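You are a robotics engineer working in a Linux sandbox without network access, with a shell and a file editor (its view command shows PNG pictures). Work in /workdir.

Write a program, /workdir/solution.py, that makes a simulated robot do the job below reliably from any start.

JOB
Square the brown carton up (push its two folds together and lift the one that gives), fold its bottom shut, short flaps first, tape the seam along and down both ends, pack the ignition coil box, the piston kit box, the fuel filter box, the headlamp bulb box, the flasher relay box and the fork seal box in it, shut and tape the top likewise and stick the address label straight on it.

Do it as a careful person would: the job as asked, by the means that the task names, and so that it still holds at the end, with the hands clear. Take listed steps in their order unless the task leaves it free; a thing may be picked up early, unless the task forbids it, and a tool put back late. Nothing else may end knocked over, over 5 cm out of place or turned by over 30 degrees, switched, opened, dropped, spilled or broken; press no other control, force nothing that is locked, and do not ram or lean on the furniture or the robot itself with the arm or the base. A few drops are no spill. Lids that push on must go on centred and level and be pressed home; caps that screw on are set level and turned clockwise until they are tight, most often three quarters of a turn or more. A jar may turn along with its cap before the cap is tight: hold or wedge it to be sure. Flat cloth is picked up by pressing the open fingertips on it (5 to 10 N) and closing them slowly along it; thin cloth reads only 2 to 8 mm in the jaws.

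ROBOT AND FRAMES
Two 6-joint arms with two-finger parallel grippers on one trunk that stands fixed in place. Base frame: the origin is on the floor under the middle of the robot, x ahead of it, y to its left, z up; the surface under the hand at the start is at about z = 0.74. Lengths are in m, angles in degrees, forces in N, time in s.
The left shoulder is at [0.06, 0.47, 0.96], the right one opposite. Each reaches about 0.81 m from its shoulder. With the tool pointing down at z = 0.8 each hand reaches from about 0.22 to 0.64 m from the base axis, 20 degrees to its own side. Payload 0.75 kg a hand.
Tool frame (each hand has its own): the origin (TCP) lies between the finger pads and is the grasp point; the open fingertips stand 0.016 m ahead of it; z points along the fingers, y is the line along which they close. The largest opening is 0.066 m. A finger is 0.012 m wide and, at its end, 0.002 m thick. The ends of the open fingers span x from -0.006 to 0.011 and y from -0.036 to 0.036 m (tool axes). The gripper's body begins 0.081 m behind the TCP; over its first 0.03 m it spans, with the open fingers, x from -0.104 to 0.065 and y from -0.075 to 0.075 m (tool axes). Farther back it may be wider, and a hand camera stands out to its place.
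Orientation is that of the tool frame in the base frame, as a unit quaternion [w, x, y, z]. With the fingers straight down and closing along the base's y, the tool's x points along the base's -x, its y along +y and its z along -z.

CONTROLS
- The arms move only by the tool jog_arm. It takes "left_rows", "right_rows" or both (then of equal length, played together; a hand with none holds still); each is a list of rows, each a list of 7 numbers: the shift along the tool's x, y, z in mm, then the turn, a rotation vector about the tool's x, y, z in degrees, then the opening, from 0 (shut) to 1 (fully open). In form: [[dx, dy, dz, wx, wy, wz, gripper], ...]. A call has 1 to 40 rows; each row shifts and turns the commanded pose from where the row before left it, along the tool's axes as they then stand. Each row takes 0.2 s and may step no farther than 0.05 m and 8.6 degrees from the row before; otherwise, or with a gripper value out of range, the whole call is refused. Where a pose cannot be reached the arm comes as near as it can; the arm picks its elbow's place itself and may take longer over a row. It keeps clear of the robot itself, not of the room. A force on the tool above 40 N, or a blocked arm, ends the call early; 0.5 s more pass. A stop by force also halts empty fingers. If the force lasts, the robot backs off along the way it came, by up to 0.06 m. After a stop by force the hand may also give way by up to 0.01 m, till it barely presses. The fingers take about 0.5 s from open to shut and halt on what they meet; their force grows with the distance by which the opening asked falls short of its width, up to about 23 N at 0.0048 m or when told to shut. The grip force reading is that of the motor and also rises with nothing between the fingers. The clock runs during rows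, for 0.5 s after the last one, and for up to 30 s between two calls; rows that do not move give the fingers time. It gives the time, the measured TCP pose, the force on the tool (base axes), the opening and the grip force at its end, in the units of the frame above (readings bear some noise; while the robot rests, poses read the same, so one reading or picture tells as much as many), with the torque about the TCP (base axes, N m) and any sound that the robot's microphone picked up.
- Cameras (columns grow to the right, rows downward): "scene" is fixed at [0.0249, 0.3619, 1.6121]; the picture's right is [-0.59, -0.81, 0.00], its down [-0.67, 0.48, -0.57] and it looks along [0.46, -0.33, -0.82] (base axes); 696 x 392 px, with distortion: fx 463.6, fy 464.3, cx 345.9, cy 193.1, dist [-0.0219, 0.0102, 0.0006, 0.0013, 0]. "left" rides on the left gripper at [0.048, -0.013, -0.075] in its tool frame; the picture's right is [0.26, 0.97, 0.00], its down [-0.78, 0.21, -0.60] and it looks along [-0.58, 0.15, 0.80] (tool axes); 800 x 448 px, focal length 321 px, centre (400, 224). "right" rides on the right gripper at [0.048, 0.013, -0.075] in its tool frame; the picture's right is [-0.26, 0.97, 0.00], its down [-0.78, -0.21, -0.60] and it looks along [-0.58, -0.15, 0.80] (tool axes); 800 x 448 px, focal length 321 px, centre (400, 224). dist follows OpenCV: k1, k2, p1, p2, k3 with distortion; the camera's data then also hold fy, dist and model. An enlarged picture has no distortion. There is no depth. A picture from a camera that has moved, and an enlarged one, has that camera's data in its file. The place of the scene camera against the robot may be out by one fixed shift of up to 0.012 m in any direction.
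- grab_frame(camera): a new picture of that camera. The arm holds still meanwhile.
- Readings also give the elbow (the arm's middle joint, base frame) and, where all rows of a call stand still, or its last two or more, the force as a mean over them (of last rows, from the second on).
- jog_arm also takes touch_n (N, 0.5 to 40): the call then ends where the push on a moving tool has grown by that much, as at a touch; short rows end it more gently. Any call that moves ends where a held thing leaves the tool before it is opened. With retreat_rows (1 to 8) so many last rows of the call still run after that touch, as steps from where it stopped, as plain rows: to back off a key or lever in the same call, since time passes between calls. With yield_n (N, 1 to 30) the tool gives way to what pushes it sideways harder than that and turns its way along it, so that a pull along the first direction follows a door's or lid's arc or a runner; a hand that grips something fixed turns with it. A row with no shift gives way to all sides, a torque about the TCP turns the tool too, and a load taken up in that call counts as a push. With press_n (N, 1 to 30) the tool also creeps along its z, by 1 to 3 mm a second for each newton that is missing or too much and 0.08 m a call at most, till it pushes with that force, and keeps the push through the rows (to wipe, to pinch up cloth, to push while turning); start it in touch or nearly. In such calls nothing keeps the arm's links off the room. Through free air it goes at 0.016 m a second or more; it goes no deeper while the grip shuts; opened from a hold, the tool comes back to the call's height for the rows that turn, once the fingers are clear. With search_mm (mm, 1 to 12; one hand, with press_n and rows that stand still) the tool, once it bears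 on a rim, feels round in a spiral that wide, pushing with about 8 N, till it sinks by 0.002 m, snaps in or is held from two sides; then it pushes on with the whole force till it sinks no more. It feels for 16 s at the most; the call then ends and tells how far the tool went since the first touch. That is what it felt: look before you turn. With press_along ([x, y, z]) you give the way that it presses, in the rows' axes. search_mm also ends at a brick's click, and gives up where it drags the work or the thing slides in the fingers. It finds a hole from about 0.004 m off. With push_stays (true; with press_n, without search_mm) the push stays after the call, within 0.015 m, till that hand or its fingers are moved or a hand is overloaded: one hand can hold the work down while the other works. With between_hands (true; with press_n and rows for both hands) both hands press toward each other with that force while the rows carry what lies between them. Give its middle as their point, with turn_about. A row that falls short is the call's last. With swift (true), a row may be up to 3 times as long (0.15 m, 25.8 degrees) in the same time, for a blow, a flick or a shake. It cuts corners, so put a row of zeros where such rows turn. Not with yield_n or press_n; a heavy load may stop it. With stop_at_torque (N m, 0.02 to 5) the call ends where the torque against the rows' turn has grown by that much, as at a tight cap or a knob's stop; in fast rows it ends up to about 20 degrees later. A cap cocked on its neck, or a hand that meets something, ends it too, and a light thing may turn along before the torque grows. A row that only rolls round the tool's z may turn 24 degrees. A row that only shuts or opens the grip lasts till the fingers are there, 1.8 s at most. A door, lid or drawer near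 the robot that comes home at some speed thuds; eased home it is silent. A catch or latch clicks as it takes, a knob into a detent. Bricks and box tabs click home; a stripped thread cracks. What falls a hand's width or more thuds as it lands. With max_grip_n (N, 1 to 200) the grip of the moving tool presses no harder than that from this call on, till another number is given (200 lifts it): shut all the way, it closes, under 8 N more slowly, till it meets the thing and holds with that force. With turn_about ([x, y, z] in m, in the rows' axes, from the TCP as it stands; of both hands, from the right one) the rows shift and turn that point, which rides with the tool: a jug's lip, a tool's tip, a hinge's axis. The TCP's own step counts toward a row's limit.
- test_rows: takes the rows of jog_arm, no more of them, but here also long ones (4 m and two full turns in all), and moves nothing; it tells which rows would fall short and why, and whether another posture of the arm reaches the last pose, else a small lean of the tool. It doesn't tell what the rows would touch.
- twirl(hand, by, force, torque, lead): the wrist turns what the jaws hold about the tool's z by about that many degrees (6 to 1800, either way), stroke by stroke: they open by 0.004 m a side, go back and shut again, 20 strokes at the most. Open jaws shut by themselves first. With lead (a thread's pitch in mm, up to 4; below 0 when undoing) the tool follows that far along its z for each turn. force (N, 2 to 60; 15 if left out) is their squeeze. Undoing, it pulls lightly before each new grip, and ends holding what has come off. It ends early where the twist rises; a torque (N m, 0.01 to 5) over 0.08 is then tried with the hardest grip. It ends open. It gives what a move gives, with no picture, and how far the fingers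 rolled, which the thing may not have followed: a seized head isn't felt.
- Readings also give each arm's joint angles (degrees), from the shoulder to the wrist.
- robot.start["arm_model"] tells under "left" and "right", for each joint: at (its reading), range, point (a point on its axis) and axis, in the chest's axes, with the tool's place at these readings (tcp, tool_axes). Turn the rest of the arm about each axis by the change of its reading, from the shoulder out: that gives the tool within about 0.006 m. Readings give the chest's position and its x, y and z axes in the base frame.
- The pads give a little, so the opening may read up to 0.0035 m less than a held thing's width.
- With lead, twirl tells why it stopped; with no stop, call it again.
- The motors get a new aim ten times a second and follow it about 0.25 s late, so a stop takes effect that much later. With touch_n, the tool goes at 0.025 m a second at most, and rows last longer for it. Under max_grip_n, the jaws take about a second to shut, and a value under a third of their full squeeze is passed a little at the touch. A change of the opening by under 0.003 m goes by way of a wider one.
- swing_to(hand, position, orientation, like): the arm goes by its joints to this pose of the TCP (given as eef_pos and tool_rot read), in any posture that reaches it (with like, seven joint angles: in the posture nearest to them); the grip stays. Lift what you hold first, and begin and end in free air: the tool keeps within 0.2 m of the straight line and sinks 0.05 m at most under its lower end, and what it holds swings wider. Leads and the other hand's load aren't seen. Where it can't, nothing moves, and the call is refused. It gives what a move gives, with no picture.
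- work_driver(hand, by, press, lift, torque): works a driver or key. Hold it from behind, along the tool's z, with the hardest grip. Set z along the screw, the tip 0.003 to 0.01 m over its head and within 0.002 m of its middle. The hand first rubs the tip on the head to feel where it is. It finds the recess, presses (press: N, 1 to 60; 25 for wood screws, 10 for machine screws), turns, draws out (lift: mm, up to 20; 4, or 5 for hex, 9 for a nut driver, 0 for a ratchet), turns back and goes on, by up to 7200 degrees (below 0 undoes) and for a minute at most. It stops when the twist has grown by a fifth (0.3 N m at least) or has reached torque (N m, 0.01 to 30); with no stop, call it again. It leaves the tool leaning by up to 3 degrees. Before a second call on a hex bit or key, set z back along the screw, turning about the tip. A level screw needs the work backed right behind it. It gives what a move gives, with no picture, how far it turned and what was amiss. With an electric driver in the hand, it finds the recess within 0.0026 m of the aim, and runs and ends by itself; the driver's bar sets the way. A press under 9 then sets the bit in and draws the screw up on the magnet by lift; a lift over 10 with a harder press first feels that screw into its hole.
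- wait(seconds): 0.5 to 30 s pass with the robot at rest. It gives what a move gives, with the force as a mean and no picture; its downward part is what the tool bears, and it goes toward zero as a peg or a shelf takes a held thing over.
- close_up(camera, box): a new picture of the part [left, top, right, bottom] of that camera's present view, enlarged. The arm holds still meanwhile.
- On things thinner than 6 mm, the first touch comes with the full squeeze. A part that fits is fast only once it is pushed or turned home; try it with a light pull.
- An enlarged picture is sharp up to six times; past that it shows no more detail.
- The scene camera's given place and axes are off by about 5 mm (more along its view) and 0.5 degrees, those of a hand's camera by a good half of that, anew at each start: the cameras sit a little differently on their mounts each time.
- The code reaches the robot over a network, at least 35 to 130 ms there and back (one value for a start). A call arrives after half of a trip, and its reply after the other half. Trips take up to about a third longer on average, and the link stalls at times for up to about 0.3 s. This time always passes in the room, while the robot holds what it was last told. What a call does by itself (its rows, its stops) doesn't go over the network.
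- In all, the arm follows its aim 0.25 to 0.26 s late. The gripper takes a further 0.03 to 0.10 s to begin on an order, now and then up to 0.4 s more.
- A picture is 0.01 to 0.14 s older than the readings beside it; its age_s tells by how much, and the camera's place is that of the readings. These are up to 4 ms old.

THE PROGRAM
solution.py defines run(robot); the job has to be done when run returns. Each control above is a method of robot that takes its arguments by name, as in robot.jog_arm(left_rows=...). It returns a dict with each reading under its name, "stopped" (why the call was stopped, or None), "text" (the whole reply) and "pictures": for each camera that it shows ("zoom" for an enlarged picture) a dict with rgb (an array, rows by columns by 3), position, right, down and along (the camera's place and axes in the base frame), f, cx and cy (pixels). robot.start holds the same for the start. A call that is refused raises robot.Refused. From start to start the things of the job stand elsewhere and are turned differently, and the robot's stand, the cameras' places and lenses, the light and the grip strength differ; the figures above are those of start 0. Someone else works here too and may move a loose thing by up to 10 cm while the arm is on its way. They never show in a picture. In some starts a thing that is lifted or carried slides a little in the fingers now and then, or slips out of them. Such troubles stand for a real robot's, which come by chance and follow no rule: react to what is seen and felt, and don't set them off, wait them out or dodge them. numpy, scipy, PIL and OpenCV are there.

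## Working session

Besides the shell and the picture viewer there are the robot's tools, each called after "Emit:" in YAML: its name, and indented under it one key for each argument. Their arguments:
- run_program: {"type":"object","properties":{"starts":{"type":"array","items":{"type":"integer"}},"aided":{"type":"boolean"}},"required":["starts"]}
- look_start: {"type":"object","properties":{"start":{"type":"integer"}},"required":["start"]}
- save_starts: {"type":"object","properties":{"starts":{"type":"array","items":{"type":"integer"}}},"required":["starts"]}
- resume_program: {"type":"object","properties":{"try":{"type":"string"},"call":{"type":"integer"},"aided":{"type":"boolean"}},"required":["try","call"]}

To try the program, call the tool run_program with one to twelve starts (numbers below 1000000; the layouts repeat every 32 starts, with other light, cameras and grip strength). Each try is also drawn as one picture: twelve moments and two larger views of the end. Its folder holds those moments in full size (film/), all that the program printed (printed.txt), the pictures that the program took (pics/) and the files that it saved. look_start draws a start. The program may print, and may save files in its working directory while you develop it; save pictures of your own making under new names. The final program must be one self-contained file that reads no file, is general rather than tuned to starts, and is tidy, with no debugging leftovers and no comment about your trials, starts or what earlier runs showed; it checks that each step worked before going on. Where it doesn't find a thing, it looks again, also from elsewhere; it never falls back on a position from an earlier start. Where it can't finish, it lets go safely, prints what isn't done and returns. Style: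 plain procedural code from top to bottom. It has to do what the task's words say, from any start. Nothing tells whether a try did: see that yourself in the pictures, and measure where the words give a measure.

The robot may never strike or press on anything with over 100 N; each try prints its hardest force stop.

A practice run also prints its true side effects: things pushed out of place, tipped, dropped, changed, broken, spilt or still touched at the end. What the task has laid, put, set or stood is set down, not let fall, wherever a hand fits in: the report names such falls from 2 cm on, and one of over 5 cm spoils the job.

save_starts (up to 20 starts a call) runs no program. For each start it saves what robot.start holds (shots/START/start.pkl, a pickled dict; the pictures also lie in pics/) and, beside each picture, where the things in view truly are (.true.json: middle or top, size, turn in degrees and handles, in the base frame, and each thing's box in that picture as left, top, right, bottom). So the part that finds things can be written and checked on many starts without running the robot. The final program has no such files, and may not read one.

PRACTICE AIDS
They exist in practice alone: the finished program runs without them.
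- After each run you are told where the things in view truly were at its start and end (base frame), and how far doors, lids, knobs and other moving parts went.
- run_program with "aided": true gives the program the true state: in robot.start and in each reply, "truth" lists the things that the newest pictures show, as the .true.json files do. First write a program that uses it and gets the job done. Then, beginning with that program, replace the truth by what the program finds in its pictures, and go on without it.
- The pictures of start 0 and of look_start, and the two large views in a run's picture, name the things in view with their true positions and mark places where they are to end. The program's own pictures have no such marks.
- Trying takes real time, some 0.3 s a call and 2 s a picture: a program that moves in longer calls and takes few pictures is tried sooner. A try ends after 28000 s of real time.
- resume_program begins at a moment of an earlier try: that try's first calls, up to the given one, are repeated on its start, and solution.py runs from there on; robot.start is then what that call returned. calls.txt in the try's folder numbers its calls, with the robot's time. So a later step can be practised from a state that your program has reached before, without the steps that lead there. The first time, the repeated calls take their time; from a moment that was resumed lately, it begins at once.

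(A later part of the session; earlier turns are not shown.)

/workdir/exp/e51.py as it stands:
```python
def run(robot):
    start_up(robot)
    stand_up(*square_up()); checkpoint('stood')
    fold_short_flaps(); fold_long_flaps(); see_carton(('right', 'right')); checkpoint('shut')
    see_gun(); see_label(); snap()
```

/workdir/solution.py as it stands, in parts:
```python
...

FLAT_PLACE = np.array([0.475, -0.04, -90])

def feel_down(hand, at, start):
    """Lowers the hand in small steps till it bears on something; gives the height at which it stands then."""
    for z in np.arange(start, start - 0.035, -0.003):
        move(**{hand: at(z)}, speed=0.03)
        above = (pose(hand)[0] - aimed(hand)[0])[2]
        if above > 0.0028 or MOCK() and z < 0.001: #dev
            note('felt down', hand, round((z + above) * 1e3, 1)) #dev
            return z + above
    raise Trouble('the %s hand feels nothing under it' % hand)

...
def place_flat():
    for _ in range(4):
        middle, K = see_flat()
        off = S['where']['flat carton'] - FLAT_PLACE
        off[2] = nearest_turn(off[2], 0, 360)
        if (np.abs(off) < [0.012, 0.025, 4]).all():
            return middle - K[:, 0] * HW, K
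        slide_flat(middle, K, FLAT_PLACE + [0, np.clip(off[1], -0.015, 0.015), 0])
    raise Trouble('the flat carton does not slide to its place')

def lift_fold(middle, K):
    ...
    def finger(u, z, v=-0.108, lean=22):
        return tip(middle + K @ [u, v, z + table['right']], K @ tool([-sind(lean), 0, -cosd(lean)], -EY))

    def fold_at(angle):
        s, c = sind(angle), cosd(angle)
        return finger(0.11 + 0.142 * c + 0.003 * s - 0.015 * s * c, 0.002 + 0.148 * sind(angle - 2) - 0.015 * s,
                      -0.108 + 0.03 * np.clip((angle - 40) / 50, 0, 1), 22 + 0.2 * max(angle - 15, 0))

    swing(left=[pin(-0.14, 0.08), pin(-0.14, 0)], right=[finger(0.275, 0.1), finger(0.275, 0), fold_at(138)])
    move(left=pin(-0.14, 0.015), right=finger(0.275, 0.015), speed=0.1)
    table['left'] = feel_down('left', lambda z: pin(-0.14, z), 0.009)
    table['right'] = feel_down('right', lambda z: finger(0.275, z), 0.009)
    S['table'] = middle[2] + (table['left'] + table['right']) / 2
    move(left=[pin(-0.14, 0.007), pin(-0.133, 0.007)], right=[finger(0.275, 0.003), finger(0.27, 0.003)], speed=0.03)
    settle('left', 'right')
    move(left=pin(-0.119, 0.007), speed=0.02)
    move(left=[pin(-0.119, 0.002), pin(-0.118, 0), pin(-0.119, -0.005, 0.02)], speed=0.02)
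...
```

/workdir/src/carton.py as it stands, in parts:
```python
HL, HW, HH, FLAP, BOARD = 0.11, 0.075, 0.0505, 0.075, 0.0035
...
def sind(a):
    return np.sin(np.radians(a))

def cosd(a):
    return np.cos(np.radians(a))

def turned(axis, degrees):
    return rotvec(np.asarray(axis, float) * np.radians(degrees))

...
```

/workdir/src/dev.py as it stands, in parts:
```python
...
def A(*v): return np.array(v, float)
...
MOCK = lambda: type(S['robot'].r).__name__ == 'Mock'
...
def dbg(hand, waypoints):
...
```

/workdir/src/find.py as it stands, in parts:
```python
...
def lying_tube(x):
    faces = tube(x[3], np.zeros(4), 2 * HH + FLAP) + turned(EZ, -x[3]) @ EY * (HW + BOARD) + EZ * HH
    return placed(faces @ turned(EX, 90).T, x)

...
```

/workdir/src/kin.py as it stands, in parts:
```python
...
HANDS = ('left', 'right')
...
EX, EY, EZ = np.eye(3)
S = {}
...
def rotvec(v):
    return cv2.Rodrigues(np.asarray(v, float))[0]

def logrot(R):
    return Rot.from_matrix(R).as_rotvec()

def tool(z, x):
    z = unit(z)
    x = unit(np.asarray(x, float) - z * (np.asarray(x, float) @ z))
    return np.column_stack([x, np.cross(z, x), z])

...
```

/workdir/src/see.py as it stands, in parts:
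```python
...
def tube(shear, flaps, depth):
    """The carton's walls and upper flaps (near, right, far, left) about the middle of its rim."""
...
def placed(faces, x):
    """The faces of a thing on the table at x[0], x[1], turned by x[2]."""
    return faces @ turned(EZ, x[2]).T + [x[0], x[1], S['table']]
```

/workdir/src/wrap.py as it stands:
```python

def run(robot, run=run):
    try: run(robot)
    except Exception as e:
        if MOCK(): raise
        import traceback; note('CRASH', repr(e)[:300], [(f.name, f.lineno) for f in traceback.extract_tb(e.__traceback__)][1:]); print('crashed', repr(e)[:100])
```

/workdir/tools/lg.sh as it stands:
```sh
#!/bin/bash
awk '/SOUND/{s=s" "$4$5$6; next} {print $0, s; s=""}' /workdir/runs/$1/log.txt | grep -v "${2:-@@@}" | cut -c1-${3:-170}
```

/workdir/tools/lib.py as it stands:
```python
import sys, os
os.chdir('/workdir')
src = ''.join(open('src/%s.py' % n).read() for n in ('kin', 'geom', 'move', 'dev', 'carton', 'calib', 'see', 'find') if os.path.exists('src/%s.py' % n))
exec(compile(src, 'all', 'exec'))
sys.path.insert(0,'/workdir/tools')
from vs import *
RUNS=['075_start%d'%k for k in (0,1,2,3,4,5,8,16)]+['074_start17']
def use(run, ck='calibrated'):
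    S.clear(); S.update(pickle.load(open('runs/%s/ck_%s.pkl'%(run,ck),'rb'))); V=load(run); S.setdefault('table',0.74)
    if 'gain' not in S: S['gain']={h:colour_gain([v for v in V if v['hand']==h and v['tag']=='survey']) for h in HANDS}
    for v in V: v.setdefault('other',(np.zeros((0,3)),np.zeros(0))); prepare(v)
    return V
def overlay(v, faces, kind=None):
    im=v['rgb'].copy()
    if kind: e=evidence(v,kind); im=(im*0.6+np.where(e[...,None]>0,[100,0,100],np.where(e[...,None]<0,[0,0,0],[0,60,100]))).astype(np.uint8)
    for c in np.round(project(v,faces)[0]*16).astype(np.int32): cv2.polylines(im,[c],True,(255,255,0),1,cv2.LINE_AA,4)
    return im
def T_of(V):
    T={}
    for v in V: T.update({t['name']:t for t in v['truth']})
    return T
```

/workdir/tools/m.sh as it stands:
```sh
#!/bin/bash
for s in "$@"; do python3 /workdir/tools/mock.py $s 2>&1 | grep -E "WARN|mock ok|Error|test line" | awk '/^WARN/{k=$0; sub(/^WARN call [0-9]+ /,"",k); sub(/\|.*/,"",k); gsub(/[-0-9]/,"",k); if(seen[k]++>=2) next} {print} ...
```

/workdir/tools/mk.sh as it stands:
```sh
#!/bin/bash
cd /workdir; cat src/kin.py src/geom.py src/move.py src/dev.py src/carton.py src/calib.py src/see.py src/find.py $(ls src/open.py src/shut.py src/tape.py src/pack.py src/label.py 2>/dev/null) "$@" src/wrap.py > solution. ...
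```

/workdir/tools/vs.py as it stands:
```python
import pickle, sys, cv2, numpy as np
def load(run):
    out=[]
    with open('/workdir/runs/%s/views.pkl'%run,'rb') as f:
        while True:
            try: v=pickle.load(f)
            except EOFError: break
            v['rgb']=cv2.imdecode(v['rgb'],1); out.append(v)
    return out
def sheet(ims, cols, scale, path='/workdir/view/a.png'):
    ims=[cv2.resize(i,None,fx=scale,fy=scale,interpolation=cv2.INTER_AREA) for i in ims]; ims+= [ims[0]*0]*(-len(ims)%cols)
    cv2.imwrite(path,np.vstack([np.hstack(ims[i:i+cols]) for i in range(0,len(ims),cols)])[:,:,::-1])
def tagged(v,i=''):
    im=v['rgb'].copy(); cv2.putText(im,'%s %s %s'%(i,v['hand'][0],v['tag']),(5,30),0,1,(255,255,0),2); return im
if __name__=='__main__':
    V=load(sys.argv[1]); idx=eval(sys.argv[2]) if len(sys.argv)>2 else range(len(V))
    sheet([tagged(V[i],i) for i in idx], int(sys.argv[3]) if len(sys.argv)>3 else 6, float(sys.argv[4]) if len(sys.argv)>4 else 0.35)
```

View /workdir/view/a.png

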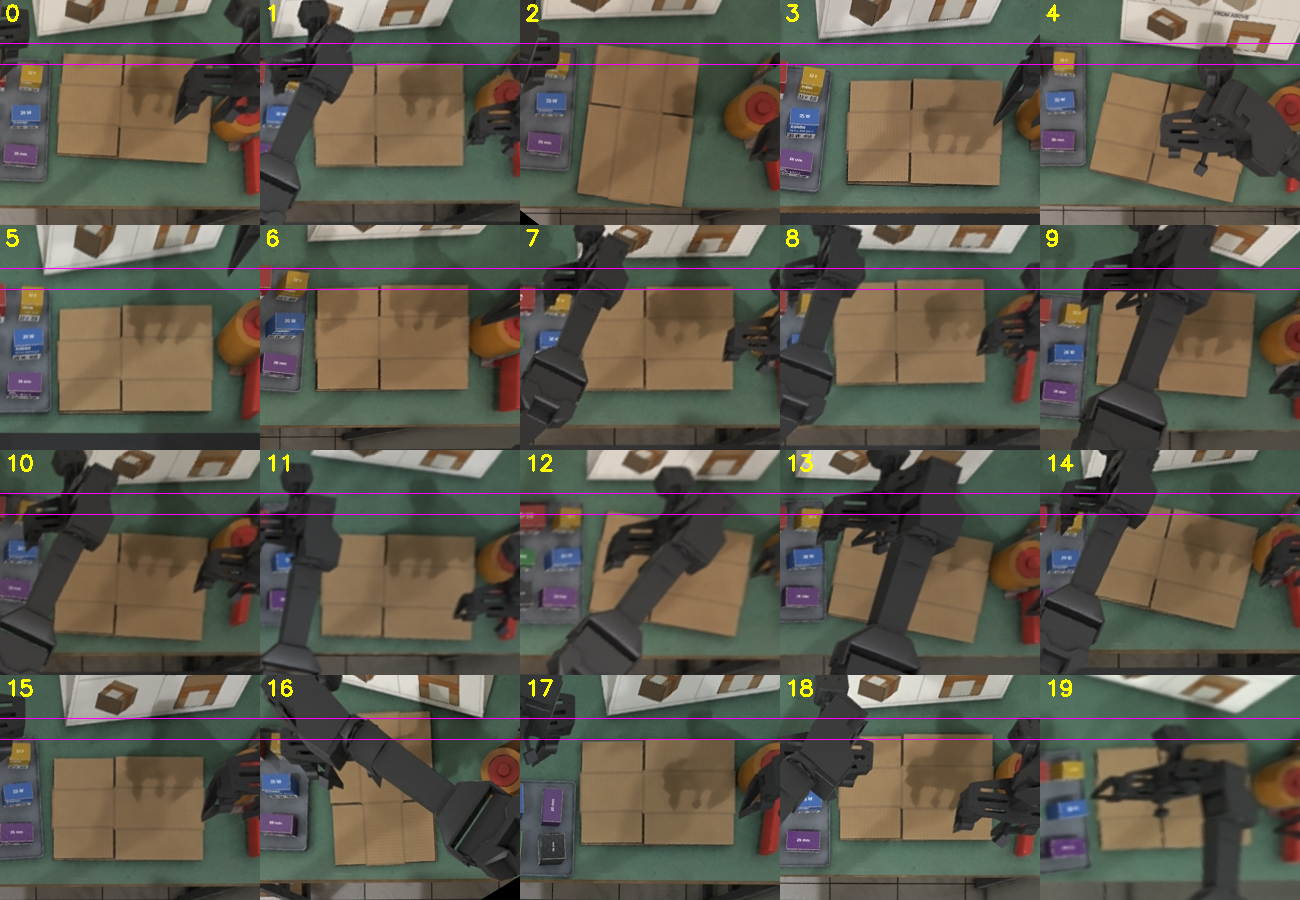

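```bash
cd /workdir && cat > /tmp/t10.py <<'E'
exec(open('/workdir/tools/lib.py').read())
S['load']={h:np.zeros((0,4)) for h in HANDS}
def path(my,shear,g,mid,yawK=-90):
    K=turned(EZ,yawK); middle=A(0.485,my,0.74)
    corner = np.array([sind(shear), 0, cosd(shear)]) * (HW + BOARD / 2); centre = middle + K @ corner
    G=turned(EZ,g[0])@turned(EX,g[1])@tool(EY,EX)
    hold = lambda centre, K, back=0.0: (centre + K @ (corner - EY * (HH + FLAP - 0.022 + back)), K @ G)
    B = turned(EZ, 147); end, upright = A(0.39,-0.05,0.74+HH+FLAP), np.column_stack([-B[:, 0], -EZ, -B[:, 1]])
    return [hold(centre+EZ*0.035,K,0.085),hold(centre,K,0.05),hold(centre,K),hold(centre + EZ * 0.04, K)]+[hold(A(*m[:3]),turned(EZ,m[3])@K@turned(EX,m[4])) for m in mid]+[hold(end + EZ * 0.03, upright),hold(end,upright),hold(end,upright,0.07)]
W=path(0.04,17,(0,0),[(0.45,-0.05,0.91,0,-30),(0.385,-0.07,0.91,-29,-76)])
print(np.degrees(logrot(turned(EZ,-90).T@turned(EZ,147-180))))
dbg('right',W)
W=path(0.04,17,(0,0),[(0.45,-0.05,0.91,0,-30),(0.385,-0.07,0.91,29,-76)])
dbg('right',W)
print(rotvec(A(0,-1,0)*-np.pi*0.42)@A(1,0,0))
E
python3 /tmp/t10.py; grep -n "stand" exp/e2[5-9].py exp/e3[01].py | head
```

```text
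[ 0.  0. 57.]
[ 0.249  0.    -0.969]
exp/e28.py:2:    begin_known(robot); open_tube(); o, K = stand([0.395, -0.05], -38)test line right [[85 45 0 -93 87 45] [81 50 -2 -96 84 48] [75 51 -6 -101 80 47] [75 46 -4 -100 79 43] [68 18 2 -66 61 8] [51 28 -33 -14 92 -11] None None None]
test line right [[85 45 0 87 -87 -135] [81 50 -2 84 -84 -132] [75 51 -6 79 -80 -133] [75 46 -4 80 -79 -137] [68 18 2 114 -61 -172] [51 28 -33 166 -92 -191] None None None]
test line right [[85 45 0 -93 87 45] [81 50 -2 -96 84 48] [75 51 -6 -101 80 47] [75 46 -4 -100 79 43] [68 18 2 -66 61 8] [49 32 -39 -5 84 -70] None None None]
test line right [[85 45 0 87 -87 -135] [81 50 -2 84 -84 -132] [75 51 -6 79 -80 -133] [75 46 -4 80 -79 -137] [68 18 2 114 -61 -172] [49 32 -39 175 -84 -250] None None None]
```

```bash
cd /workdir && python3 - <<'E'
def sub(path, a, b, count=1):
    s=open(path).read(); assert a in s, (path,a); open(path,'w').write(s.replace(a,b) if count==0 else s.replace(a,b,count))
sub('src/open.py',"np.column_stack([-B[:, 0], -EZ, -B[:, 1]])","B @ turned(EX, -90)")
sub('src/open.py',"FLAT_PLACE = np.array([0.475, -0.04, -90])","FLAT_PLACE = np.array([0.486, -0.05, -90])")
sub('src/open.py',"[0.012, 0.025, 4]","[0.008, 0.035, 3]")
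sub('src/open.py',"-0.015, 0.015","-0.025, 0.025")
sub('src/open.py',"pin(-0.14,","pin(-0.137,",0)
E
tools/mk.sh exp/e51.py; tools/m.sh 3 0 4 12 | grep -v 'q5\|test line'
```

```text
WARN call 95 {'right body': 0} | fold_short_flaps move(**{hand: [pad(angle - 12, shift), pad(angle, shift)], other: brac
WARN call 106 {'left body': 0} | fold_long_flaps press_long_flap('left', by_the_edge)
mock ok, t=367
WARN call 92 {'right body': 0} | fold_short_flaps move(**{hand: [pad(angle - 12, shift), pad(angle, shift)], other: brac
WARN call 103 {'left body': 0} | fold_long_flaps press_long_flap('left', by_the_edge)
mock ok, t=370
WARN call 97 {'right body': 0} | fold_short_flaps move(**{hand: [pad(angle - 12, shift), pad(angle, shift)], other: brac
WARN call 108 {'left body': 0} | fold_long_flaps press_long_flap('left', by_the_edge)
mock ok, t=370
WARN call 93 {'right body': 0} | fold_short_flaps move(**{hand: [pad(angle - 12, shift), pad(angle, shift)], other: brac
WARN call 104 {'left body': 0} | fold_long_flaps press_long_flap('left', by_the_edge)
mock ok, t=376
```

```bash
cd /workdir && python3 - <<'E'
def sub(path, a, b, count=1):
    s=open(path).read(); assert a in s, (path,a); open(path,'w').write(s.replace(a,b) if count==0 else s.replace(a,b,count))
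sub('src/open.py',"        if above > 0.0028 or MOCK() and z < 0.001: #dev\n","        if MOCK() and z < 0.001: return 0.0 #dev\n        if above > 0.0028:\n")
E
cat > /tmp/sub.py <<'E'
def sub(path, a, b, count=1):
    path='/workdir/'+path; s=open(path).read(); assert a in s, (path,a); open(path,'w').write(s.replace(a,b) if count==0 else s.replace(a,b,count))
E
cp /tmp/sub.py tools/sub.py; tools/mk.sh exp/e51.py; tools/m.sh 3 | grep -v 'q5\|test line\|body.: 0'
```

```text
mock ok, t=367
```

Emit:
run_program:
  starts: [3,17,4]
  aided: true

```text
start 3: the program ran to its end; ended at 270 s after 147 calls; force stops 0; side effects: none; picture: runs/076_start3/film.png
truly, at the start (base frame, m): brown carton middle [0.426, 0.034, 0.742], turned -91.0 degrees; ignition coil box middle [0.537, 0.35, 0.764], turned -94.0 degrees; brown carton inside top [0.382, 0.035, 0.818], turned -91.0 degrees; piston kit box middle [0.353, 0.382, 0.765], turned -92.0 degrees; fuel filter box middle [0.444, 0.37, 0.762], turned -99.0 degrees; headlamp bulb box middle [0.433, 0.26, 0.763], turned -93.0 degrees; flasher relay box middle [0.526, 0.241, 0.763], turned -100.0 degrees; fork seal box middle [0.342, 0.276, 0.756], turned -98.0 degrees; address label middle [0.415, -0.481, 0.815], turned -84.0 degrees; brown carton back bottom flap middle [0.334, -0.113, 0.751], turned to 0.0 degrees (shut 90.0, open 0.0); brown carton right bottom flap middle [0.337, -0.149, 0.744], turned to -0.0 degrees (shut 90.0, open 0.0); brown carton front bottom flap middle [0.338, 0.036, 0.742], turned to 0.0 degrees (shut 90.0, open 0.0); brown carton left bottom flap middle [0.342, 0.071, 0.748], turned to 0.0 degrees (shut 90.0, open 0.0); brown carton back wall middle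 [0.423, -0.116, 0.751], turned to 178.0 degrees (shut 90.0, open 0.0); order tray middle [0.438, 0.315, 0.746], turned -96.0 degrees; new pad pin middle [0.537, 0.508, 0.766], turned 35.0 degrees
truly, at the end (base frame, m): brown carton middle [0.478, -0.001, 0.742], turned -96.0 degrees; ignition coil box middle [0.537, 0.35, 0.764], turned -94.0 degrees; brown carton inside top [0.433, 0.004, 0.818], turned -96.0 degrees; piston kit box middle [0.353, 0.382, 0.765], turned -92.0 degrees; fuel filter box middle [0.444, 0.37, 0.762], turned -99.0 degrees; headlamp bulb box middle [0.433, 0.26, 0.763], turned -93.0 degrees; fork seal box middle [0.342, 0.276, 0.756], turned -98.0 degrees; address label middle [0.415, -0.481, 0.815], turned -84.0 degrees; brown carton front bottom flap middle [0.389, 0.008, 0.742], turned to 0.0 degrees (shut 90.0, open 0.0); brown carton left bottom flap middle [0.396, 0.043, 0.748], turned to 0.4 degrees (shut 90.0, open 0.0); brown carton left wall middle [0.481, 0.034, 0.748], turned to 2.0 degrees (shut 90.0, open 0.0); brown carton back bottom flap middle [0.375, -0.141, 0.751], turned to 0.0 degrees (shut 90.0, open 0.0); brown carton back wall middle [0.463, -0.15, 0.751], turned to 178.0 degrees (shut 90.0, open 0.0); brown carton front top flap middle [0.566, -0.009, 0.742], turned to 0.0 degrees (shut 90.0, open 0.0); brown carton left top flap middle [0.566, 0.026, 0.748], turned to 0.0 degrees (shut 90.0, open 0.0); brown carton right bottom flap middle [0.375, -0.176, 0.744], turned to -0.0 degrees (shut 90.0, open 0.0)
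truly, parts that move: brown carton back bottom flap turns from 90 (shut) to 0 (open) degrees: 0 at the start, 0 to 0 on the way, 0 at the end; brown carton right bottom flap turns from 90 (shut) to 0 (open) degrees: -0 at the start, -0 to -0 on the way, -0 at the end; brown carton front bottom flap turns from 90 (shut) to 0 (open) degrees: 0 at the start, 0 to 0 on the way, 0 at the end; brown carton left bottom flap turns from 90 (shut) to 0 (open) degrees: 0 at the start, 0 to 0.4 on the way, 0.4 at the end; brown carton back wall turns from 90 (shut) to 0 (open) degrees: 178 at the start, 178 to 178 on the way, 178 at the end; brown carton left wall turns from 90 (shut) to 0 (open) degrees: 2 at the start, 2 to 2 on the way, 2 at the end; brown carton left top flap turns from 90 (shut) to 0 (open) degrees: 0 at the start, 0 to 0 on the way, 0 at the end; brown carton front top flap turns from 90 (shut) to 0 (open) degrees: 0 at the start, 0 to 0 on the way, 0 at the end
crashed Trouble('the flat carton does not slide to its place')

start 17: the program ran to its end; ended at 666 s after 357 calls; force stops 0; side effects: none; picture: runs/076_start17/film.png
truly, at the start (base frame, m): brown carton middle [0.46, 0.05, 0.742], turned -90.0 degrees; ignition coil box middle [0.329, 0.421, 0.764], turned 1.0 degrees; brown carton inside top [0.415, 0.05, 0.818], turned -90.0 degrees; piston kit box middle [0.312, 0.234, 0.765], turned 3.0 degrees; fuel filter box middle [0.317, 0.326, 0.762], turned -4.0 degrees; headlamp bulb box middle [0.427, 0.324, 0.763], turned 2.0 degrees; flasher relay box middle [0.439, 0.419, 0.763], turned -5.0 degrees; fork seal box middle [0.418, 0.232, 0.756], turned -3.0 degrees; address label middle [0.411, -0.466,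 0.815], turned -88.0 degrees; order tray middle [0.372, 0.325, 0.746], turned -1.0 degrees; brown carton back bottom flap middle [0.371, -0.1, 0.751], turned to 0.0 degrees (shut 90.0, open 0.0); brown carton front bottom flap middle [0.371, 0.05, 0.742], turned to 0.0 degrees (shut 90.0, open 0.0); new pad pin middle [0.537, 0.508, 0.766], turned 35.0 degrees; brown carton left bottom flap middle [0.375, 0.085, 0.748], turned to 0.0 degrees (shut 90.0, open 0.0); brown carton back wall middle [0.46, -0.1, 0.751], turned to 178.0 degrees (shut 90.0, open 0.0); new brake pad middle [0.6, 0.485, 0.783], turned -90.0 degrees
truly, at the end (base frame, m): brown carton middle [0.466, 0.039, 0.866], turned -175.0 degrees; ignition coil box middle [0.325, 0.426, 0.764], turned 2.0 degrees; brown carton inside top [0.473, -0.037, 0.911], turned -175.0 degrees; piston kit box middle [0.312, 0.239, 0.765], turned 4.0 degrees; fuel filter box middle [0.315, 0.331, 0.762], turned -3.0 degrees; headlamp bulb box middle [0.425, 0.331, 0.763], turned 3.0 degrees; flasher relay box middle [0.435, 0.426, 0.763], turned -4.0 degrees; fork seal box middle [0.418, 0.239, 0.756], turned -2.0 degrees; address label middle [0.411, -0.466, 0.815], turned -88.0 degrees; brown carton right bottom flap middle [0.325, -0.04, 0.951], turned to 1.5 degrees (shut 90.0, open 0.0); brown carton right wall middle [0.324, -0.04, 0.866], turned to 60.3 degrees (shut 90.0, open 0.0); brown carton back bottom flap middle [0.404, -0.102, 0.955], turned to -1.4 degrees (shut 90.0, open 0.0); brown carton back wall middle [0.404, -0.101, 0.866], turned to 119.7 degrees (shut 90.0, open 0.0); brown carton right top flap middle [0.324, -0.04, 0.782], turned to -0.0 degrees (shut 90.0, open 0.0); brown carton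 back top flap middle [0.404, -0.1, 0.778], turned to 1.1 degrees (shut 90.0, open 0.0); brown carton front bottom flap middle [0.466, 0.039, 0.955], turned to -0.0 degrees (shut 90.0, open 0.0)
truly, parts that move: brown carton back bottom flap turns from 90 (shut) to 0 (open) degrees: 0 at the start, -2.1 to 0.5 on the way, -1.4 at the end; brown carton front bottom flap turns from 90 (shut) to 0 (open) degrees: 0 at the start, -0.4 to 0 on the way, -0 at the end; brown carton left bottom flap turns from 90 (shut) to 0 (open) degrees: 0 at the start, -0.8 to 0.5 on the way, 0.2 at the end; brown carton back wall turns from 90 (shut) to 0 (open) degrees: 178 at the start, 50.4 to 178 on the way, 119.7 at the end; brown carton left wall turns from 90 (shut) to 0 (open) degrees: 2 at the start, 2 to 129.6 on the way, 60.3 at the end; brown carton left top flap turns from 90 (shut) to 0 (open) degrees: 0 at the start, 0 to 0 on the way, 0 at the end; brown carton back top flap turns from 90 (shut) to 0 (open) degrees: 0 at the start, 0 to 1.1 on the way, 1.1 at the end; brown carton front top flap turns from 90 (shut) to 0 (open) degrees: 0 at the start, 0 to 0.1 on the way, 0.1 at the end
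crashed Trouble('right hand cannot reach [ 0.589 -0.023  0.975]')

start 4: the program ran to its end; ended at 271 s after 140 calls; force stops 0; side effects: none; picture: runs/076_start4/film.png
truly, at the start (base frame, m): brown carton middle [0.435, 0.054, 0.742], turned -103.0 degrees; ignition coil box middle [0.588, 0.358, 0.764], turned -87.0 degrees; brown carton inside top [0.391, 0.064, 0.818], turned -103.0 degrees; piston kit box middle [0.401, 0.369, 0.765], turned -85.0 degrees; fuel filter box middle [0.493, 0.367, 0.762], turned -92.0 degrees; headlamp bulb box middle [0.494, 0.257, 0.763], turned -86.0 degrees; flasher relay box middle [0.589, 0.248, 0.763], turned -93.0 degrees; fork seal box middle [0.402, 0.263, 0.756], turned -91.0 degrees; address label middle [0.55, -0.464, 0.815], turned -94.0 degrees; order tray middle [0.494, 0.312, 0.746], turned -89.0 degrees; brown carton back bottom flap middle [0.315, -0.072, 0.751], turned to 0.0 degrees (shut 90.0, open 0.0); new pad pin middle [0.537, 0.508, 0.766], turned 35.0 degrees; brown carton back wall middle [0.402, -0.092, 0.751], turned to 178.0 degrees (shut 90.0, open 0.0); brown carton front bottom flap middle [0.348, 0.074, 0.742], turned to 0.0 degrees (shut 90.0, open 0.0); brown carton left bottom flap middle [0.36, 0.107, 0.748], turned to 0.0 degrees (shut 90.0, open 0.0); new brake pad middle [0.6, 0.485, 0.783], turned -90.0 degrees
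truly, at the end (base frame, m): ignition coil box middle [0.588, 0.358, 0.764], turned -87.0 degrees; brown carton inside top [0.434, 0.011, 0.818], turned -91.0 degrees; piston kit box middle [0.401, 0.369, 0.765], turned -85.0 degrees; fuel filter box middle [0.493, 0.367, 0.762], turned -92.0 degrees; headlamp bulb box middle [0.494, 0.257, 0.763], turned -86.0 degrees; flasher relay box middle [0.589, 0.248, 0.763], turned -93.0 degrees; fork seal box middle [0.402, 0.263, 0.756], turned -91.0 degrees; address label middle [0.55, -0.464, 0.815], turned -94.0 degrees; brown carton left bottom flap middle [0.394, 0.047, 0.748], turned to 0.4 degrees (shut 90.0, open 0.0); brown carton front bottom flap middle [0.389, 0.012, 0.742], turned to 0.0 degrees (shut 90.0, open 0.0); brown carton left wall middle [0.479, 0.045, 0.748], turned to 2.0 degrees (shut 90.0, open 0.0); brown carton left top flap middle [0.564, 0.043, 0.748], turned to 0.0 degrees (shut 90.0, open 0.0); brown carton front top flap middle [0.567, 0.008, 0.742], turned to 0.0 degrees (shut 90.0, open 0.0); brown carton back bottom flap middle [0.386, -0.138, 0.751], turned to 0.0 degrees (shut 90.0, open 0.0); brown carton back wall middle [0.475, -0.14, 0.751], turned to 178.0 degrees (shut 90.0, open 0.0); brown carton right bottom flap middle [0.389, -0.173, 0.744], turned to -0.0 degrees (shut 90.0, open 0.0)
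truly, parts that move: brown carton back bottom flap turns from 90 (shut) to 0 (open) degrees: 0 at the start, 0 to 0 on the way, 0 at the end; brown carton back wall turns from 90 (shut) to 0 (open) degrees: 178 at the start, 178 to 178 on the way, 178 at the end; brown carton front bottom flap turns from 90 (shut) to 0 (open) degrees: 0 at the start, 0 to 0 on the way, 0 at the end; brown carton left bottom flap turns from 90 (shut) to 0 (open) degrees: 0 at the start, 0 to 0.4 on the way, 0.4 at the end; brown carton left wall turns from 90 (shut) to 0 (open) degrees: 2 at the start, 2 to 2 on the way, 2 at the end; brown carton left top flap turns from 90 (shut) to 0 (open) degrees: 0 at the start, 0 to 0 on the way, 0 at the end; brown carton front top flap turns from 90 (shut) to 0 (open) degrees: 0 at the start, 0 to 0 on the way, 0 at the end; brown carton back top flap turns from 90 (shut) to 0 (open) degrees: 0 at the start, 0 to 0 on the way, 0 at the end
crashed Trouble('the flat carton does not slide to its place')
```

```bash
cd /workdir; for k in 3 4; do tools/lg.sh 076_start$k calibrated 200; done; tools/lg.sh 076_start17 calibrated 200 | head -70
```

```text
149 stock fla (2,-0,1.0) tra (2,-2,0.0) tap (-4,-1,0.0) lab (-1,-2,0.0) pis (1,-2,2.0) fue (1,-3,-1.0) fla (1,-1,0.0) hea (0,0,-1.0) ign (1,-1,0.0) for (-0,-1,0.0) 
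169 locate flat carton 1.27 (2,-3,-179.0) 
169 refined flat carton 0.98 (-0,-3,0.5) 
177 felt down left 14.2 
182 slid l e[3 2 0] F[5 -2 -10] w66 ([0.494, 0.023, 0.742], -100.0, 0)  
195 locate flat carton 1.58 (-2,-3,-180.0) 
195 refined flat carton 0.98 (-1,-2,-0.5) 
206 felt down left 14.3 
209 slid l e[-18 -12 0] F[2 -3 -11] w66 ([0.469, 0.01, 0.742], -94.0, 0)  
220 locate flat carton 0.91 (-2,-5,-179.0) 
224 locate flat carton 1.8 (0,-4,179.0) 
224 refined flat carton 0.95 (0,-3,0.0) 
234 felt down left 14.5 
237 slid l e[4 3 0] F[4 -1 -9] w66 ([0.493, 0.003, 0.742], -100.0, 0)  
249 locate flat carton 0.97 (2,-5,-180.0) 
253 locate flat carton 1.82 (-1,-5,-180.0) 
253 refined flat carton 0.95 (-1,-5,0.0) 
264 felt down left 14.4 
267 slid l e[-20 -13 1] F[3 -3 -12] w66 ([0.478, -0.001, 0.742], -96.0, 0)  
270 CRASH Trouble('the flat carton does not slide to its place') [('run', 1384), ('square_up', 1071), ('place_flat', 1029)] 
155 stock fla (2,2,1.0) tra (-0,2,-1.0) tap (-2,-0,2.0) lab (5,-2,0.0) pis (-4,4,1.0) fue (-0,6,2.0) fla (2,1,1.0) hea (-0,1,0.0) ign (-0,5,-1.0) for (-1,2,1.0) 
177 locate flat carton 1.13 (2,2,-179.0) 
177 refined flat carton 0.94 (0,1,0.5) 
185 felt down left 15.2 
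188 slid l e[2 1 0] F[3 -1 -8] w66 None  
202 locate flat carton 1.25 (60,-19,-177.0) 
202 refined flat carton 0.94 (58,-18,2.5) 
212 felt down left 15.4 
215 slid l e[-12 -8 0] F[0 -2 -9] w66 None  
226 locate flat carton 0.9 (53,-34,-171.0) 
230 locate flat carton 1.65 (2,-2,-179.0) 
230 refined flat carton 0.91 (2,-2,1.0) 
240 felt down left 15.5 
243 slid l e[2 1 0] F[5 -4 -11] w66 ([0.49, 0.016, 0.742], -95.0, 0)  
255 locate flat carton 1.04 (2,-0,-179.0) 
255 refined flat carton 0.92 (-0,-0,0.2) 
265 felt down left 15.3 
268 slid l e[-9 -3 0] F[-1 -2 -10] w66 None  
271 CRASH Trouble('the flat carton does not slide to its place') [('run', 1384), ('square_up', 1071), ('place_flat', 1029)] 
157 stock fla (11,-7,0.0) tra (12,2,-1.0) tap (3,-2,1.0) lab (4,-8,0.0) pis (9,-2,-1.0) fue (10,-1,0.0) fla (12,-1,-1.0) hea (10,-2,0.0) ign (11,-0,-1.0) for (9,-4,-1.0) 
179 locate flat carton 1.1 (6,-7,-180.0) 
179 refined flat carton 0.9 (5,-7,-1.0) 
187 felt down left 18.0 
190 slid l e[2 1 0] F[3 0 -8] w66 ([0.484, 0.046, 0.742], -93.0, 0)  
204 locate flat carton 1.18 (5,-5,179.0) 
204 refined flat carton 0.92 (5,-6,-1.5) 
214 felt down left 18.1 
217 slid l e[-10 -4 0] F[-1 -3 -10] w66 ([0.471, 0.039, 0.742], -90.0, 0)  
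231 locate flat carton 1.19 (8,-7,-180.0) 
231 refined flat carton 0.92 (5,-7,-1.0) 
240 felt down left 18.2 
243 slid l e[1 2 0] F[3 0 -9] w66 ([0.483, 0.038, 0.742], -91.0, 0)  
257 locate flat carton 1.47 (7,-8,179.0) 
257 refined flat carton 0.9 (5,-9,-0.9) 
268 felt down left 3.9 
271 READS right [-11.2, -8.7, 22.9] stretch 0.343 
272 felt down right 5.0 
278 pinned l e[0 -5 8] F[1 -1 -7] w0 r e[-1 0 0] F[1 1 0] w0 ([0.487, 0.04, 0.742], -91.0, 0) rw2 
284 lifted l e[-1 -10 13] F[0 2 -8] w0 r e[1 1 0] F[-1 -1 -1] w0 ([0.494, 0.04, 0.742], -92.0, 0) rw2 
299 sheared l e[3 -4 14] F[4 -4 -11] w0 r e[0 1 0] F[0 -1 0] w0 ([0.498, 0.036, 0.742], -91.0, 0) rw2 
321 tube 0.96 [  0.506   0.031 -92.06   84.28 ] off (8,-5,-1.1) shear 88 
329 locate flat carton 1.57 (9,-8,179.0) 
329 refined flat carton 0.88 (7,-9,-1.1) 
339 felt down left 13.8 
342 slid l e[-9 -3 0] F[0 -2 -12] w66 ([0.472, 0.036, 0.742], -86.0, 0)  
354 locate flat carton 0.96 (6,-7,-180.0) 
359 locate flat carton 1.84 (6,-7,-180.0) 
359 refined flat carton 0.94 (6,-7,0.3) 
370 felt down left 13.4 
373 slid l e[2 3 0] F[3 1 -9] w66 ([0.484, 0.037, 0.742], -88.0, 0)  
385 locate flat carton 0.97 (5,-10,-180.0) 
389 locate flat carton 1.76 (5,-7,-180.0) 
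389 refined flat carton 0.94 (5,-8,0.1) 
404 felt down left -0.5 
408 felt down right 0.7 
415 pinned l e[0 -5 8] F[-1 2 -5] w0 r e[-1 0 -1] F[0 -1 2] w0 ([0.487, 0.038, 0.742], -89.0, 0)  
421 lifted l e[-1 -9 13] F[-1 3 -5] w0 r e[1 1 0] F[0 0 0] w0 ([0.493, 0.038, 0.742], -89.0, 0)  
436 sheared l e[3 -4 14] F[2 -2 -11] w0 r e[0 3 -1] F[-1 -3 1] w0 ([0.497, 0.034, 0.742], -89.0, 0)  
458 tube 0.9 [  0.506   0.026 -90.13   84.64 ] off (9,-8,-1.1) shear 88 
467 locate flat carton 1.57 (7,-8,179.0) 
467 refined flat carton 0.86 (6,-9,-1.0) 
478 felt down left 13.4 
481 slid l e[-5 5 0] F[-3 0 -11] w66 ([0.477, 0.033, 0.742], -87.0, 0)  
494 locate flat carton 1.56 (8,-7,-180.0) 
494 refined flat carton 0.87 (7,-9,-0.2) 
504 felt down left 13.2 
507 slid l e[2 9 0] F[0 4 -7] w66 ([0.484, 0.037, 0.742], -88.0, 0)  
519 locate flat carton 0.97 (9,-9,-180.0) 
524 locate flat carton 1.79 (9,-9,-180.0) 
524 refined flat carton 0.95 (7,-8,0.4) 
527 stopped left hand out of reach, approached as far as the arm can: row 13 (row 13: the arm can't take that pose from this posture; short by 0.006 m and 2.0 deg 
544 felt down left -0.7 
548 READS right [-12.0, -9.6, 22.2] stretch 0.365 
549 felt down right 0.8 
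553 pinned l e[1 -4 9] F[0 0 -5] w0 r e[2 1 1] F[1 0 1] w0 ([0.488, 0.04, 0.742], -88.0, 0)  
560 lifted l e[2 -7 13] F[0 1 -7] w0 r e[1 -3 -1] F[2 3 0] w0 ([0.489, 0.042, 0.742], -88.0, 0) rb1 
575 sheared l e[8 -5 14] F[-1 0 -9] w0 r e[3 0 2] F[0 0 -1] w0 ([0.494, 0.061, 0.743], -84.0, 0) rb3 rw129 
596 tube 0.93 [  0.501   0.055 -84.2     8.   ] off (7,-6,-0.2) shear 7 
607 pinch l e[2 0 0] F[0 -1 -1] w66 r e[0 0 1] F[0 0 -1] w2 ([0.493, 0.061, 0.742], -85.0, 0) rb1 rw82 
615 down l e[2 0 0] F[0 -1 0] w66 r e[-5 3 3] F[1 -1 -3] w3 ([0.433, 0.011, 0.868], 147.0, 90) rb1 rw82 
618 CHECKPOINT stood call 332 
627 carton 0.96 [  0.394  -0.05  147.      9.11   -0.72   -1.5     5.58    3.   ] off (12,-4,0.0) shear 8 rb1 
637 fold 0 l e[0 -1 -2] F[1 2 2] w0 r e[-2 0 -2] F[-1 1 0] w66 ([0.433, 0.016, 0.868], 148.0, 90) rb9 rw82 
638 fold 25 l e[-2 -1 -2] F[1 2 1] w0 r e[1 -3 -1] F[-3 2 -1] w66 ([0.449, 0.03, 0.867], 161.0, 90) rb12 rw73 bb-1 
640 fold 50 l e[4 2 -2] F[0 2 1] w0 r e[-6 5 0] F[-1 0 0] w66 ([0.485, 0.036, 0.866], -179.0, 90) rb5 bb-2 rw46 
641 fold 75 l e[1 2 -5] F[0 1 1] w0 r e[-5 5 0] F[0 -1 0] w66 ([0.474, 0.036, 0.867], -175.0, 90) rb3 rw47 bb-1 
642 fold 100 l e[-3 2 -7] F[0 -1 1] w0 r e[-2 1 -1] F[-1 -1 -1] w66 ([0.473, 0.033, 0.866], -173.0, 90) rb1 rw48 bb-1 
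644 fold 125 l e[-2 -2 10] F[0 -2 -13] w0 r e[-1 0 -1] F[-1 -1 -1] w66 ([0.473, 0.031, 0.866], -172.0, 90) rw48 bb-1 
647 folded l e[-3 -2 10] F[0 -2 -13] w0 r e[-1 0 0] F[-2 -1 -1] w66 ([0.473, 0.031, 0.867], -172.0, 90) rw48 bb-1 
```

```bash
cd /workdir && ls runs/076_start17/*.jpg | xargs -n1 basename | tr '\n' ' '; grep -h "^[0-9]* \(lift\|pressed\|along\|table\|sheared\|open\) " runs/04[5-9]*/log.txt runs/05[0-2]*/log.txt | head -24 | cut -c1-150; echo; grep -h "fold [0-9]* " runs/059_start3/log.txt runs/052_start5/log.txt runs/05[3-8]*/log.txt | head -26 | cut -c1-170; grep -n "def tip_pose" -A3 -r exp old src | head
```

```text
s001_pinned.jpg s002_lifted.jpg s003_sheared.jpg s004_pinned.jpg s005_lifted.jpg s006_sheared.jpg s007_pinned.jpg s008_lifted.jpg s009_sheared.jpg s010_folded.jpg 25 pressed l e[ 0 -5  8] F[-1 -1  8] r e[-1 -1  0] F[-2 -1  9] c([0.488, 0.041, 0.742], -91.0, 0) th[2.0]
28 lift l e[ 0 -5  8] F[ 0 -1 10] r e[ 0 -4 -4] F[-1 -3 -5] c([0.489, 0.042, 0.742], -91.0, 0) th[11.800000000000011]
31 along l e[  2 -10  14] F[ 1 -4  5] r e[ 1 -2 -2] F[ 0 -2 -5] c([0.49, 0.043, 0.742], -91.0, 0) th[12.1]
56 open l e[ 2  1 -1] a[0 0 0] F[-11   5   9] w0 r e[ 0  0 -2] a[0 0 0] F[-2 -2  2] w66 ([0.495, 0.055, 0.742], -89.0, 0) rb1 rw73 bb-1 bw106 lw73
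24 pressed l e[ 1 -7 10] F[-1  0 14] r e[0 0 2] F[-4 -2 12] c([0.49, 0.039, 0.742], -91.0, 0) th[2.0]
30 lift l e[ 1 -6 10] F[ 0 -1 13] r e[ 2 -9 -3] F[-2 -4 -5] c([0.491, 0.04, 0.742], -90.0, 0) th[10.0]
33 along l e[  1 -11  15] F[ 1 -5  7] r e[ 0 -3 -2] F[-1 -1 -4] c([0.492, 0.044, 0.742], -91.0, 0) th[10.3]
57 open l e[ 0 -1  0] a[0 0 0] F[-1  0  3] w0 r e[ 0 -1 -1] a[0 0 0] F[ 2  2 -2] w66 ([0.495, 0.053, 0.742], -90.0, 0) rb1 rw74 bb-1 bw105
27 pressed l e[ 1 -5  8] F[-1 -1 10] r e[-1 -2  0] F[-3 -2  8] c([0.49, 0.041, 0.742], -91.0, 0) th[2.0]
30 lift l e[ 1 -5  8] F[-1  0 12] r e[ 1 -4 -4] F[-1 -3 -5] c([0.49, 0.041, 0.742], -91.0, 0) th[11.300000000000011]
33 along l e[  2 -10  13] F[ 2 -5  6] r e[ 0 -2 -2] F[-1 -1 -4] c([0.491, 0.044, 0.742], -91.0, 0) th[11.7]
58 open l e[0 1 0] a[0 0 0] F[-1  0  1] w0 r e[ 0 -1 -1] a[0 0 0] F[0 0 3] w66 ([0.494, 0.052, 0.742], -90.0, 0) rb1 rw75 bb-1 bw104 lw75
25 pressed l e[ 1 -6 10] F[-2  0 12] r e[0 0 2] F[-3 -2 14] c([0.49, 0.038, 0.742], -91.0, 0) th[2.0]
30 lift l e[ 1 -6 10] F[-1  0 13] r e[ 0 -8 -5] F[-2 -4 -4] c([0.491, 0.039, 0.742], -90.0, 0) th[9.800000000000011]
33 along l e[  1 -11  15] F[ 0 -5  6] r e[ 0 -3 -2] F[ 0 -1 -4] c([0.492, 0.043, 0.742], -91.0, 0) th[10.2]
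57 open l e[ 0 -2  1] a[0 0 0] F[-2  1  3] w0 r e[ 0 -2 -1] a[0 0 0] F[ 0  1 -2] w66 ([0.495, 0.053, 0.742], -90.0, 0) rb1 rw74 bb-1 bw105
25 table 0.0018616274698300978
29 pressed l e[ 0 -6  8] F[-1  0 10] r e[-3 -2 -2] F[ 2  2 -3] c([0.487, 0.02, 0.742], -90.0, 0) th[2.0]
32 lift l e[ 0 -6  8] F[ 0  1 12] r e[ 1 -4 -4] F[ 0 -2 -5] c([0.487, 0.02, 0.742], -90.0, 0) th[12.099999999999994]
35 along l e[ 1 -9 14] F[ 1 -5  5] r e[ 2 -3 -2] F[ 1 -2 -4] c([0.488, 0.022, 0.742], -90.0, 0) th[12.3]
50 sheared l e[ 7 -6 14] a[-1 -1  1] F[ 1 -2 -9] w0 r e[ 5 -1  8] a[ 1  0 -1] F[ 3  7 -7] w66 ([0.496, 0.039, 0.742], -87.0, 0) bb-1 bw45 lw135
58 open l e[-1  0  0] a[0 0 0] F[ 2 -1 -1] w0 r e[-3 -1 -1] a[0 0 0] F[-1 -1  0] w66 ([0.496, 0.039, 0.742], -87.0, 0) rb1 rw90 bb-1 lw90 bw89
24 table 0.0041147107014382085
28 pressed l e[ 0 -7 10] F[-3  2 14] r e[-1 -1 -1] F[ 2  1 -2] c([0.488, 0.036, 0.742], -90.0, 0) th[2.0]

99 fold 25 l e[-7 -2  1] a[ 0  0 -1] F[ 3 -2  0] w41 r e[ 6 -7  0] a[ 0  0 -1] F[-3  0 -1] w66 ([0.451, 0.007, 0.867], 144.0, 90) rb11 lw86 rw86
102 fold 50 l e[1 0 1] a[0 0 0] F[ 3 -2 -3] w41 r e[ 6 -8  3] a[ 0  0 -1] F[-4  4 -4] w66 ([0.452, 0.007, 0.866], 145.0, 90) rb46 lw86 rw86
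103 fold 80 l e[ 3 -2  3] a[-1 -1  0] F[ 2 -1 -4] w40 r e[-1  3  4] a[ 0 -1  1] F[-3  4 -5] w66 ([0.435, 0.016, 0.866], 146.0, 90) rb83 lw87 bb-1 bw92 rw87
105 fold 105 l e[ 2  2 -4] a[0 0 0] F[ 0  2 -2] w40 r e[-11  14   4] a[0 0 1] F[-1 -1 -2] w66 ([0.427, 0.025, 0.866], 146.0, 90) lw87 rb107 bb-1 bw92 rw87
107 fold 125 l e[3 2 3] a[0 0 0] F[ 0  0 -3] w40 r e[-2  1 -2] a[0 0 0] F[-2 -2 -3] w66 ([0.426, 0.026, 0.866], 146.0, 90) rb114 lw87 bw92 bb-1 rw87
131 fold 25 l e[ 0 -1  1] a[0 0 0] F[ 1 -1  1] w66 r e[ 4 -4  1] a[0 0 0] F[  3   5 -14] w40 ([0.441, 0.01, 0.866], 146.0, 90) lb21 rw86 rb64 lw86 bb-1
133 fold 50 l e[-2 -2  0] a[0 0 0] F[ 1 -1  2] w66 r e[ 12 -14  -5] a[-1  0 -2] F[-5  3 -1] w41 ([0.441, 0.013, 0.866], 146.0, 90) lb38 rw86 rb64 lw86 bb-1
135 fold 80 l e[-3 -1 -2] a[0 0 0] F[ 4 -3  5] w66 r e[ 16 -13   9] a[ 0 -1 -1] F[ -5   7 -11] w42 ([0.443, 0.019, 0.866], 147.0, 90) lb57 rw86 rb64 lw86 fb-1 bb-2
137 fold 105 l e[-2  0 -2] a[0 0 0] F[ 6 -4  3] w66 r e[19 -6 25] a[ 2 -3  0] F[ -2   9 -32] w43 ([0.447, 0.025, 0.866], 147.0, 90) lb64 rw86 rb64 lw86 fb-2 bb-2
141 fold 125 l e[0 0 0] a[0 0 0] F[0 0 1] w66 r e[-2  2  1] a[0 0 0] F[ 1  0 -1] w44 ([0.453, 0.025, 0.866], 145.0, 90) lb78 rw87 rb64 lw87 fb-1 bb-1
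101 fold 0 l e[1 0 1] a[0 0 0] F[ 1 -2 -1] w0 r e[-2  1 -1] a[0 0 0] F[-3  0  0] w66 ([0.44, 0.017, 0.869], 142.0, 90) rb10 lw88 rw88
102 fold 25 l e[-1  1 -1] a[0 0 0] F[ 3 -2  0] w0 r e[ 4 -6 -1] a[ 0  0 -1] F[-5  2 -2] w66 ([0.447, 0.01, 0.868], 143.0, 90) rb19 lw86 rw86
103 fold 50 l e[-6 -2  1] a[0 0 0] F[ 4 -4 -3] w0 r e[ 5 -7  0] a[ 0  0 -1] F[-4  2 -2] w66 ([0.444, 0.003, 0.866], 147.0, 90) rb48 lw82 rw82 bb-4 bw97
104 fold 75 l e[-9 -5  8] a[-1  0 -1] F[  5  -5 -12] w0 r e[  9 -12   0] a[ 0 -1 -1] F[-4  2 -2] w66 ([0.443, -0.005, 0.866], 148.0, 90) rb63 lw82 rw82 bb-9 bw97
106 fold 100 l e[-8 -2  0] a[ 0  0 -1] F[ 0  3 -2] w0 r e[  9 -12   2] a[ 0 -1 -1] F[-2  2 -2] w66 ([0.44, -0.009, 0.866], 143.0, 90) rb101 lw87 rw87 bb-1 bw92 fb-1
107 fold 125 l e[-9 -1 -4] a[ 1  1 -1] F[ 1 -1 -2] w0 r e[ 3 -3  3] a[0 0 0] F[-1  0 -1] w66 ([0.432, -0.001, 0.866], 144.0, 90) rb122 lw87 rw87 bw93 bb-1 fb-1
128 fold 0 l e[-2 -2  0] a[ 0  0 -1] F[ 2 -1  3] w66 r e[1 0 1] a[0 0 0] F[-1  2  0] w0 ([0.421, 0.007, 0.869], 144.0, 90) lb12 rw87 rb70 lw87 fb-1 bb-1
130 fold 25 l e[-2 -2  0] a[ 0  0 -1] F[ 3 -2  1] w66 r e[ 5 -5 -1] a[0 0 0] F[-3  4 -2] w0 ([0.42, 0.007, 0.87], 144.0, 90) lb23 rw87 rb70 lw87 fb-1 bb-1
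131 fold 50 l e[-3 -3 -1] a[0 0 0] F[2 0 3] w66 r e[ 13 -15   1] a[ 0 -1 -1] F[-5  4 -4] w0 ([0.42, 0.011, 0.866], 146.0, 90) lb33 rw86 rb70 lw86 fb-1 bb-1
132 fold 75 l e[-3 -3  0] a[0 0 0] F[1 0 1] w66 r e[ 12 -11   0] a[ 0 -1 -1] F[-3  2 -5] w0 ([0.423, 0.014, 0.866], 146.0, 90) lb70 rw86 rb70 lw86 fb-1 bb-1
134 fold 100 l e[-4 -4  0] a[-1  1  0] F[0 2 4] w66 r e[ 12 -10   1] a[ 0 -1 -1] F[-1  2 -6] w0 ([0.423, 0.015, 0.866], 146.0, 90) lb103 rw87 rb70 lw87 fb-1 bb-1
135 fold 125 l e[-2 -4  0] a[-1  0  0] F[-2  5  5] w66 r e[ 8 -9  0] a[ 0  0 -1] F[ 0 -1 -3] w0 ([0.424, 0.014, 0.867], 146.0, 90) lb131 rw87 lw87 rb70 fb-1 bw92
101 fold 0 l e[2 0 1] F[1 0 1] w0 r e[-1 1 0] F[-2 0 0] w66 ([0.439, 0.018, 0.869], 142.0, 90) rb9 rw88
102 fold 25 l e[-2 0 -2] F[3 -1 0] w0 r e[4 -5 0] F[-4 1 -1] w66 ([0.446, 0.011, 0.867], 144.0, 90) rb19 rw86
103 fold 50 l e[-4 -2 1] F[3 -2 -4] w0 r e[6 -7 2] F[-3 2 -3] w66 ([0.444, 0.004, 0.866], 147.0, 90) rb47 rw83 bb-4
104 fold 75 l e[-9 -4 8] F[4 -4 -11] w0 r e[9 -11 3] F[-2 3 -4] w66 ([0.443, -0.004, 0.866], 148.0, 90) rb62 rw82 bb-9
exp/e1.py:2:def tip_pose(tip, R, side=0, width=MAX_OPENING):
exp/e1.py-3-    return tip - R @ [0.0025, side * width / 2, 0.016], R
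exp/e1.py-4-def run(robot):
exp/e1.py-5-    begin0(robot)
--
old/src/dev.py:45:def tip_pose(tip, R, side=0, width=MAX_OPENING):
old/src/dev.py-46-    return tip - R @ [0.0025, side * width / 2, 0.016], R
old/src/dev.py-47-def lagrep(h):
old/src/dev.py-48-    print('      cmd-q', np.round(np.degrees(S['cmd'][h] - S['q'][h]), 2), 'lag', np.round(np.degrees(S['lag'][h]), 2))
--
```

```bash
cd /workdir && cat > /tmp/t11.py <<'E'
exec(open('/workdir/tools/lib.py').read())
V=use('076_start17','stood'); C=[v for v in V if v['tag']=='carton']
ims=[]
for v in C[4:6]: ims.append(overlay(v,lying_tube(A(0.501,0.055,-84.2,8))))
h=2*HH+FLAP
for v in C[6:8]: ims.append(overlay(v,placed(tube(9.1,[-0.7,-1.5,5.6,3],h)+EZ*h,[0.394,-0.05,147])))
import glob
for f in sorted(glob.glob('runs/076_start17/*_folded.jpg'))[:1]+sorted(glob.glob('runs/076_start17/*_lifted.jpg'))[:1]: ims.append(cv2.resize(cv2.imread(f)[:,:,::-1],(800,448)))
sheet(ims,2,0.75)
E
python3 /tmp/t11.py
```

```text
(no output)
```

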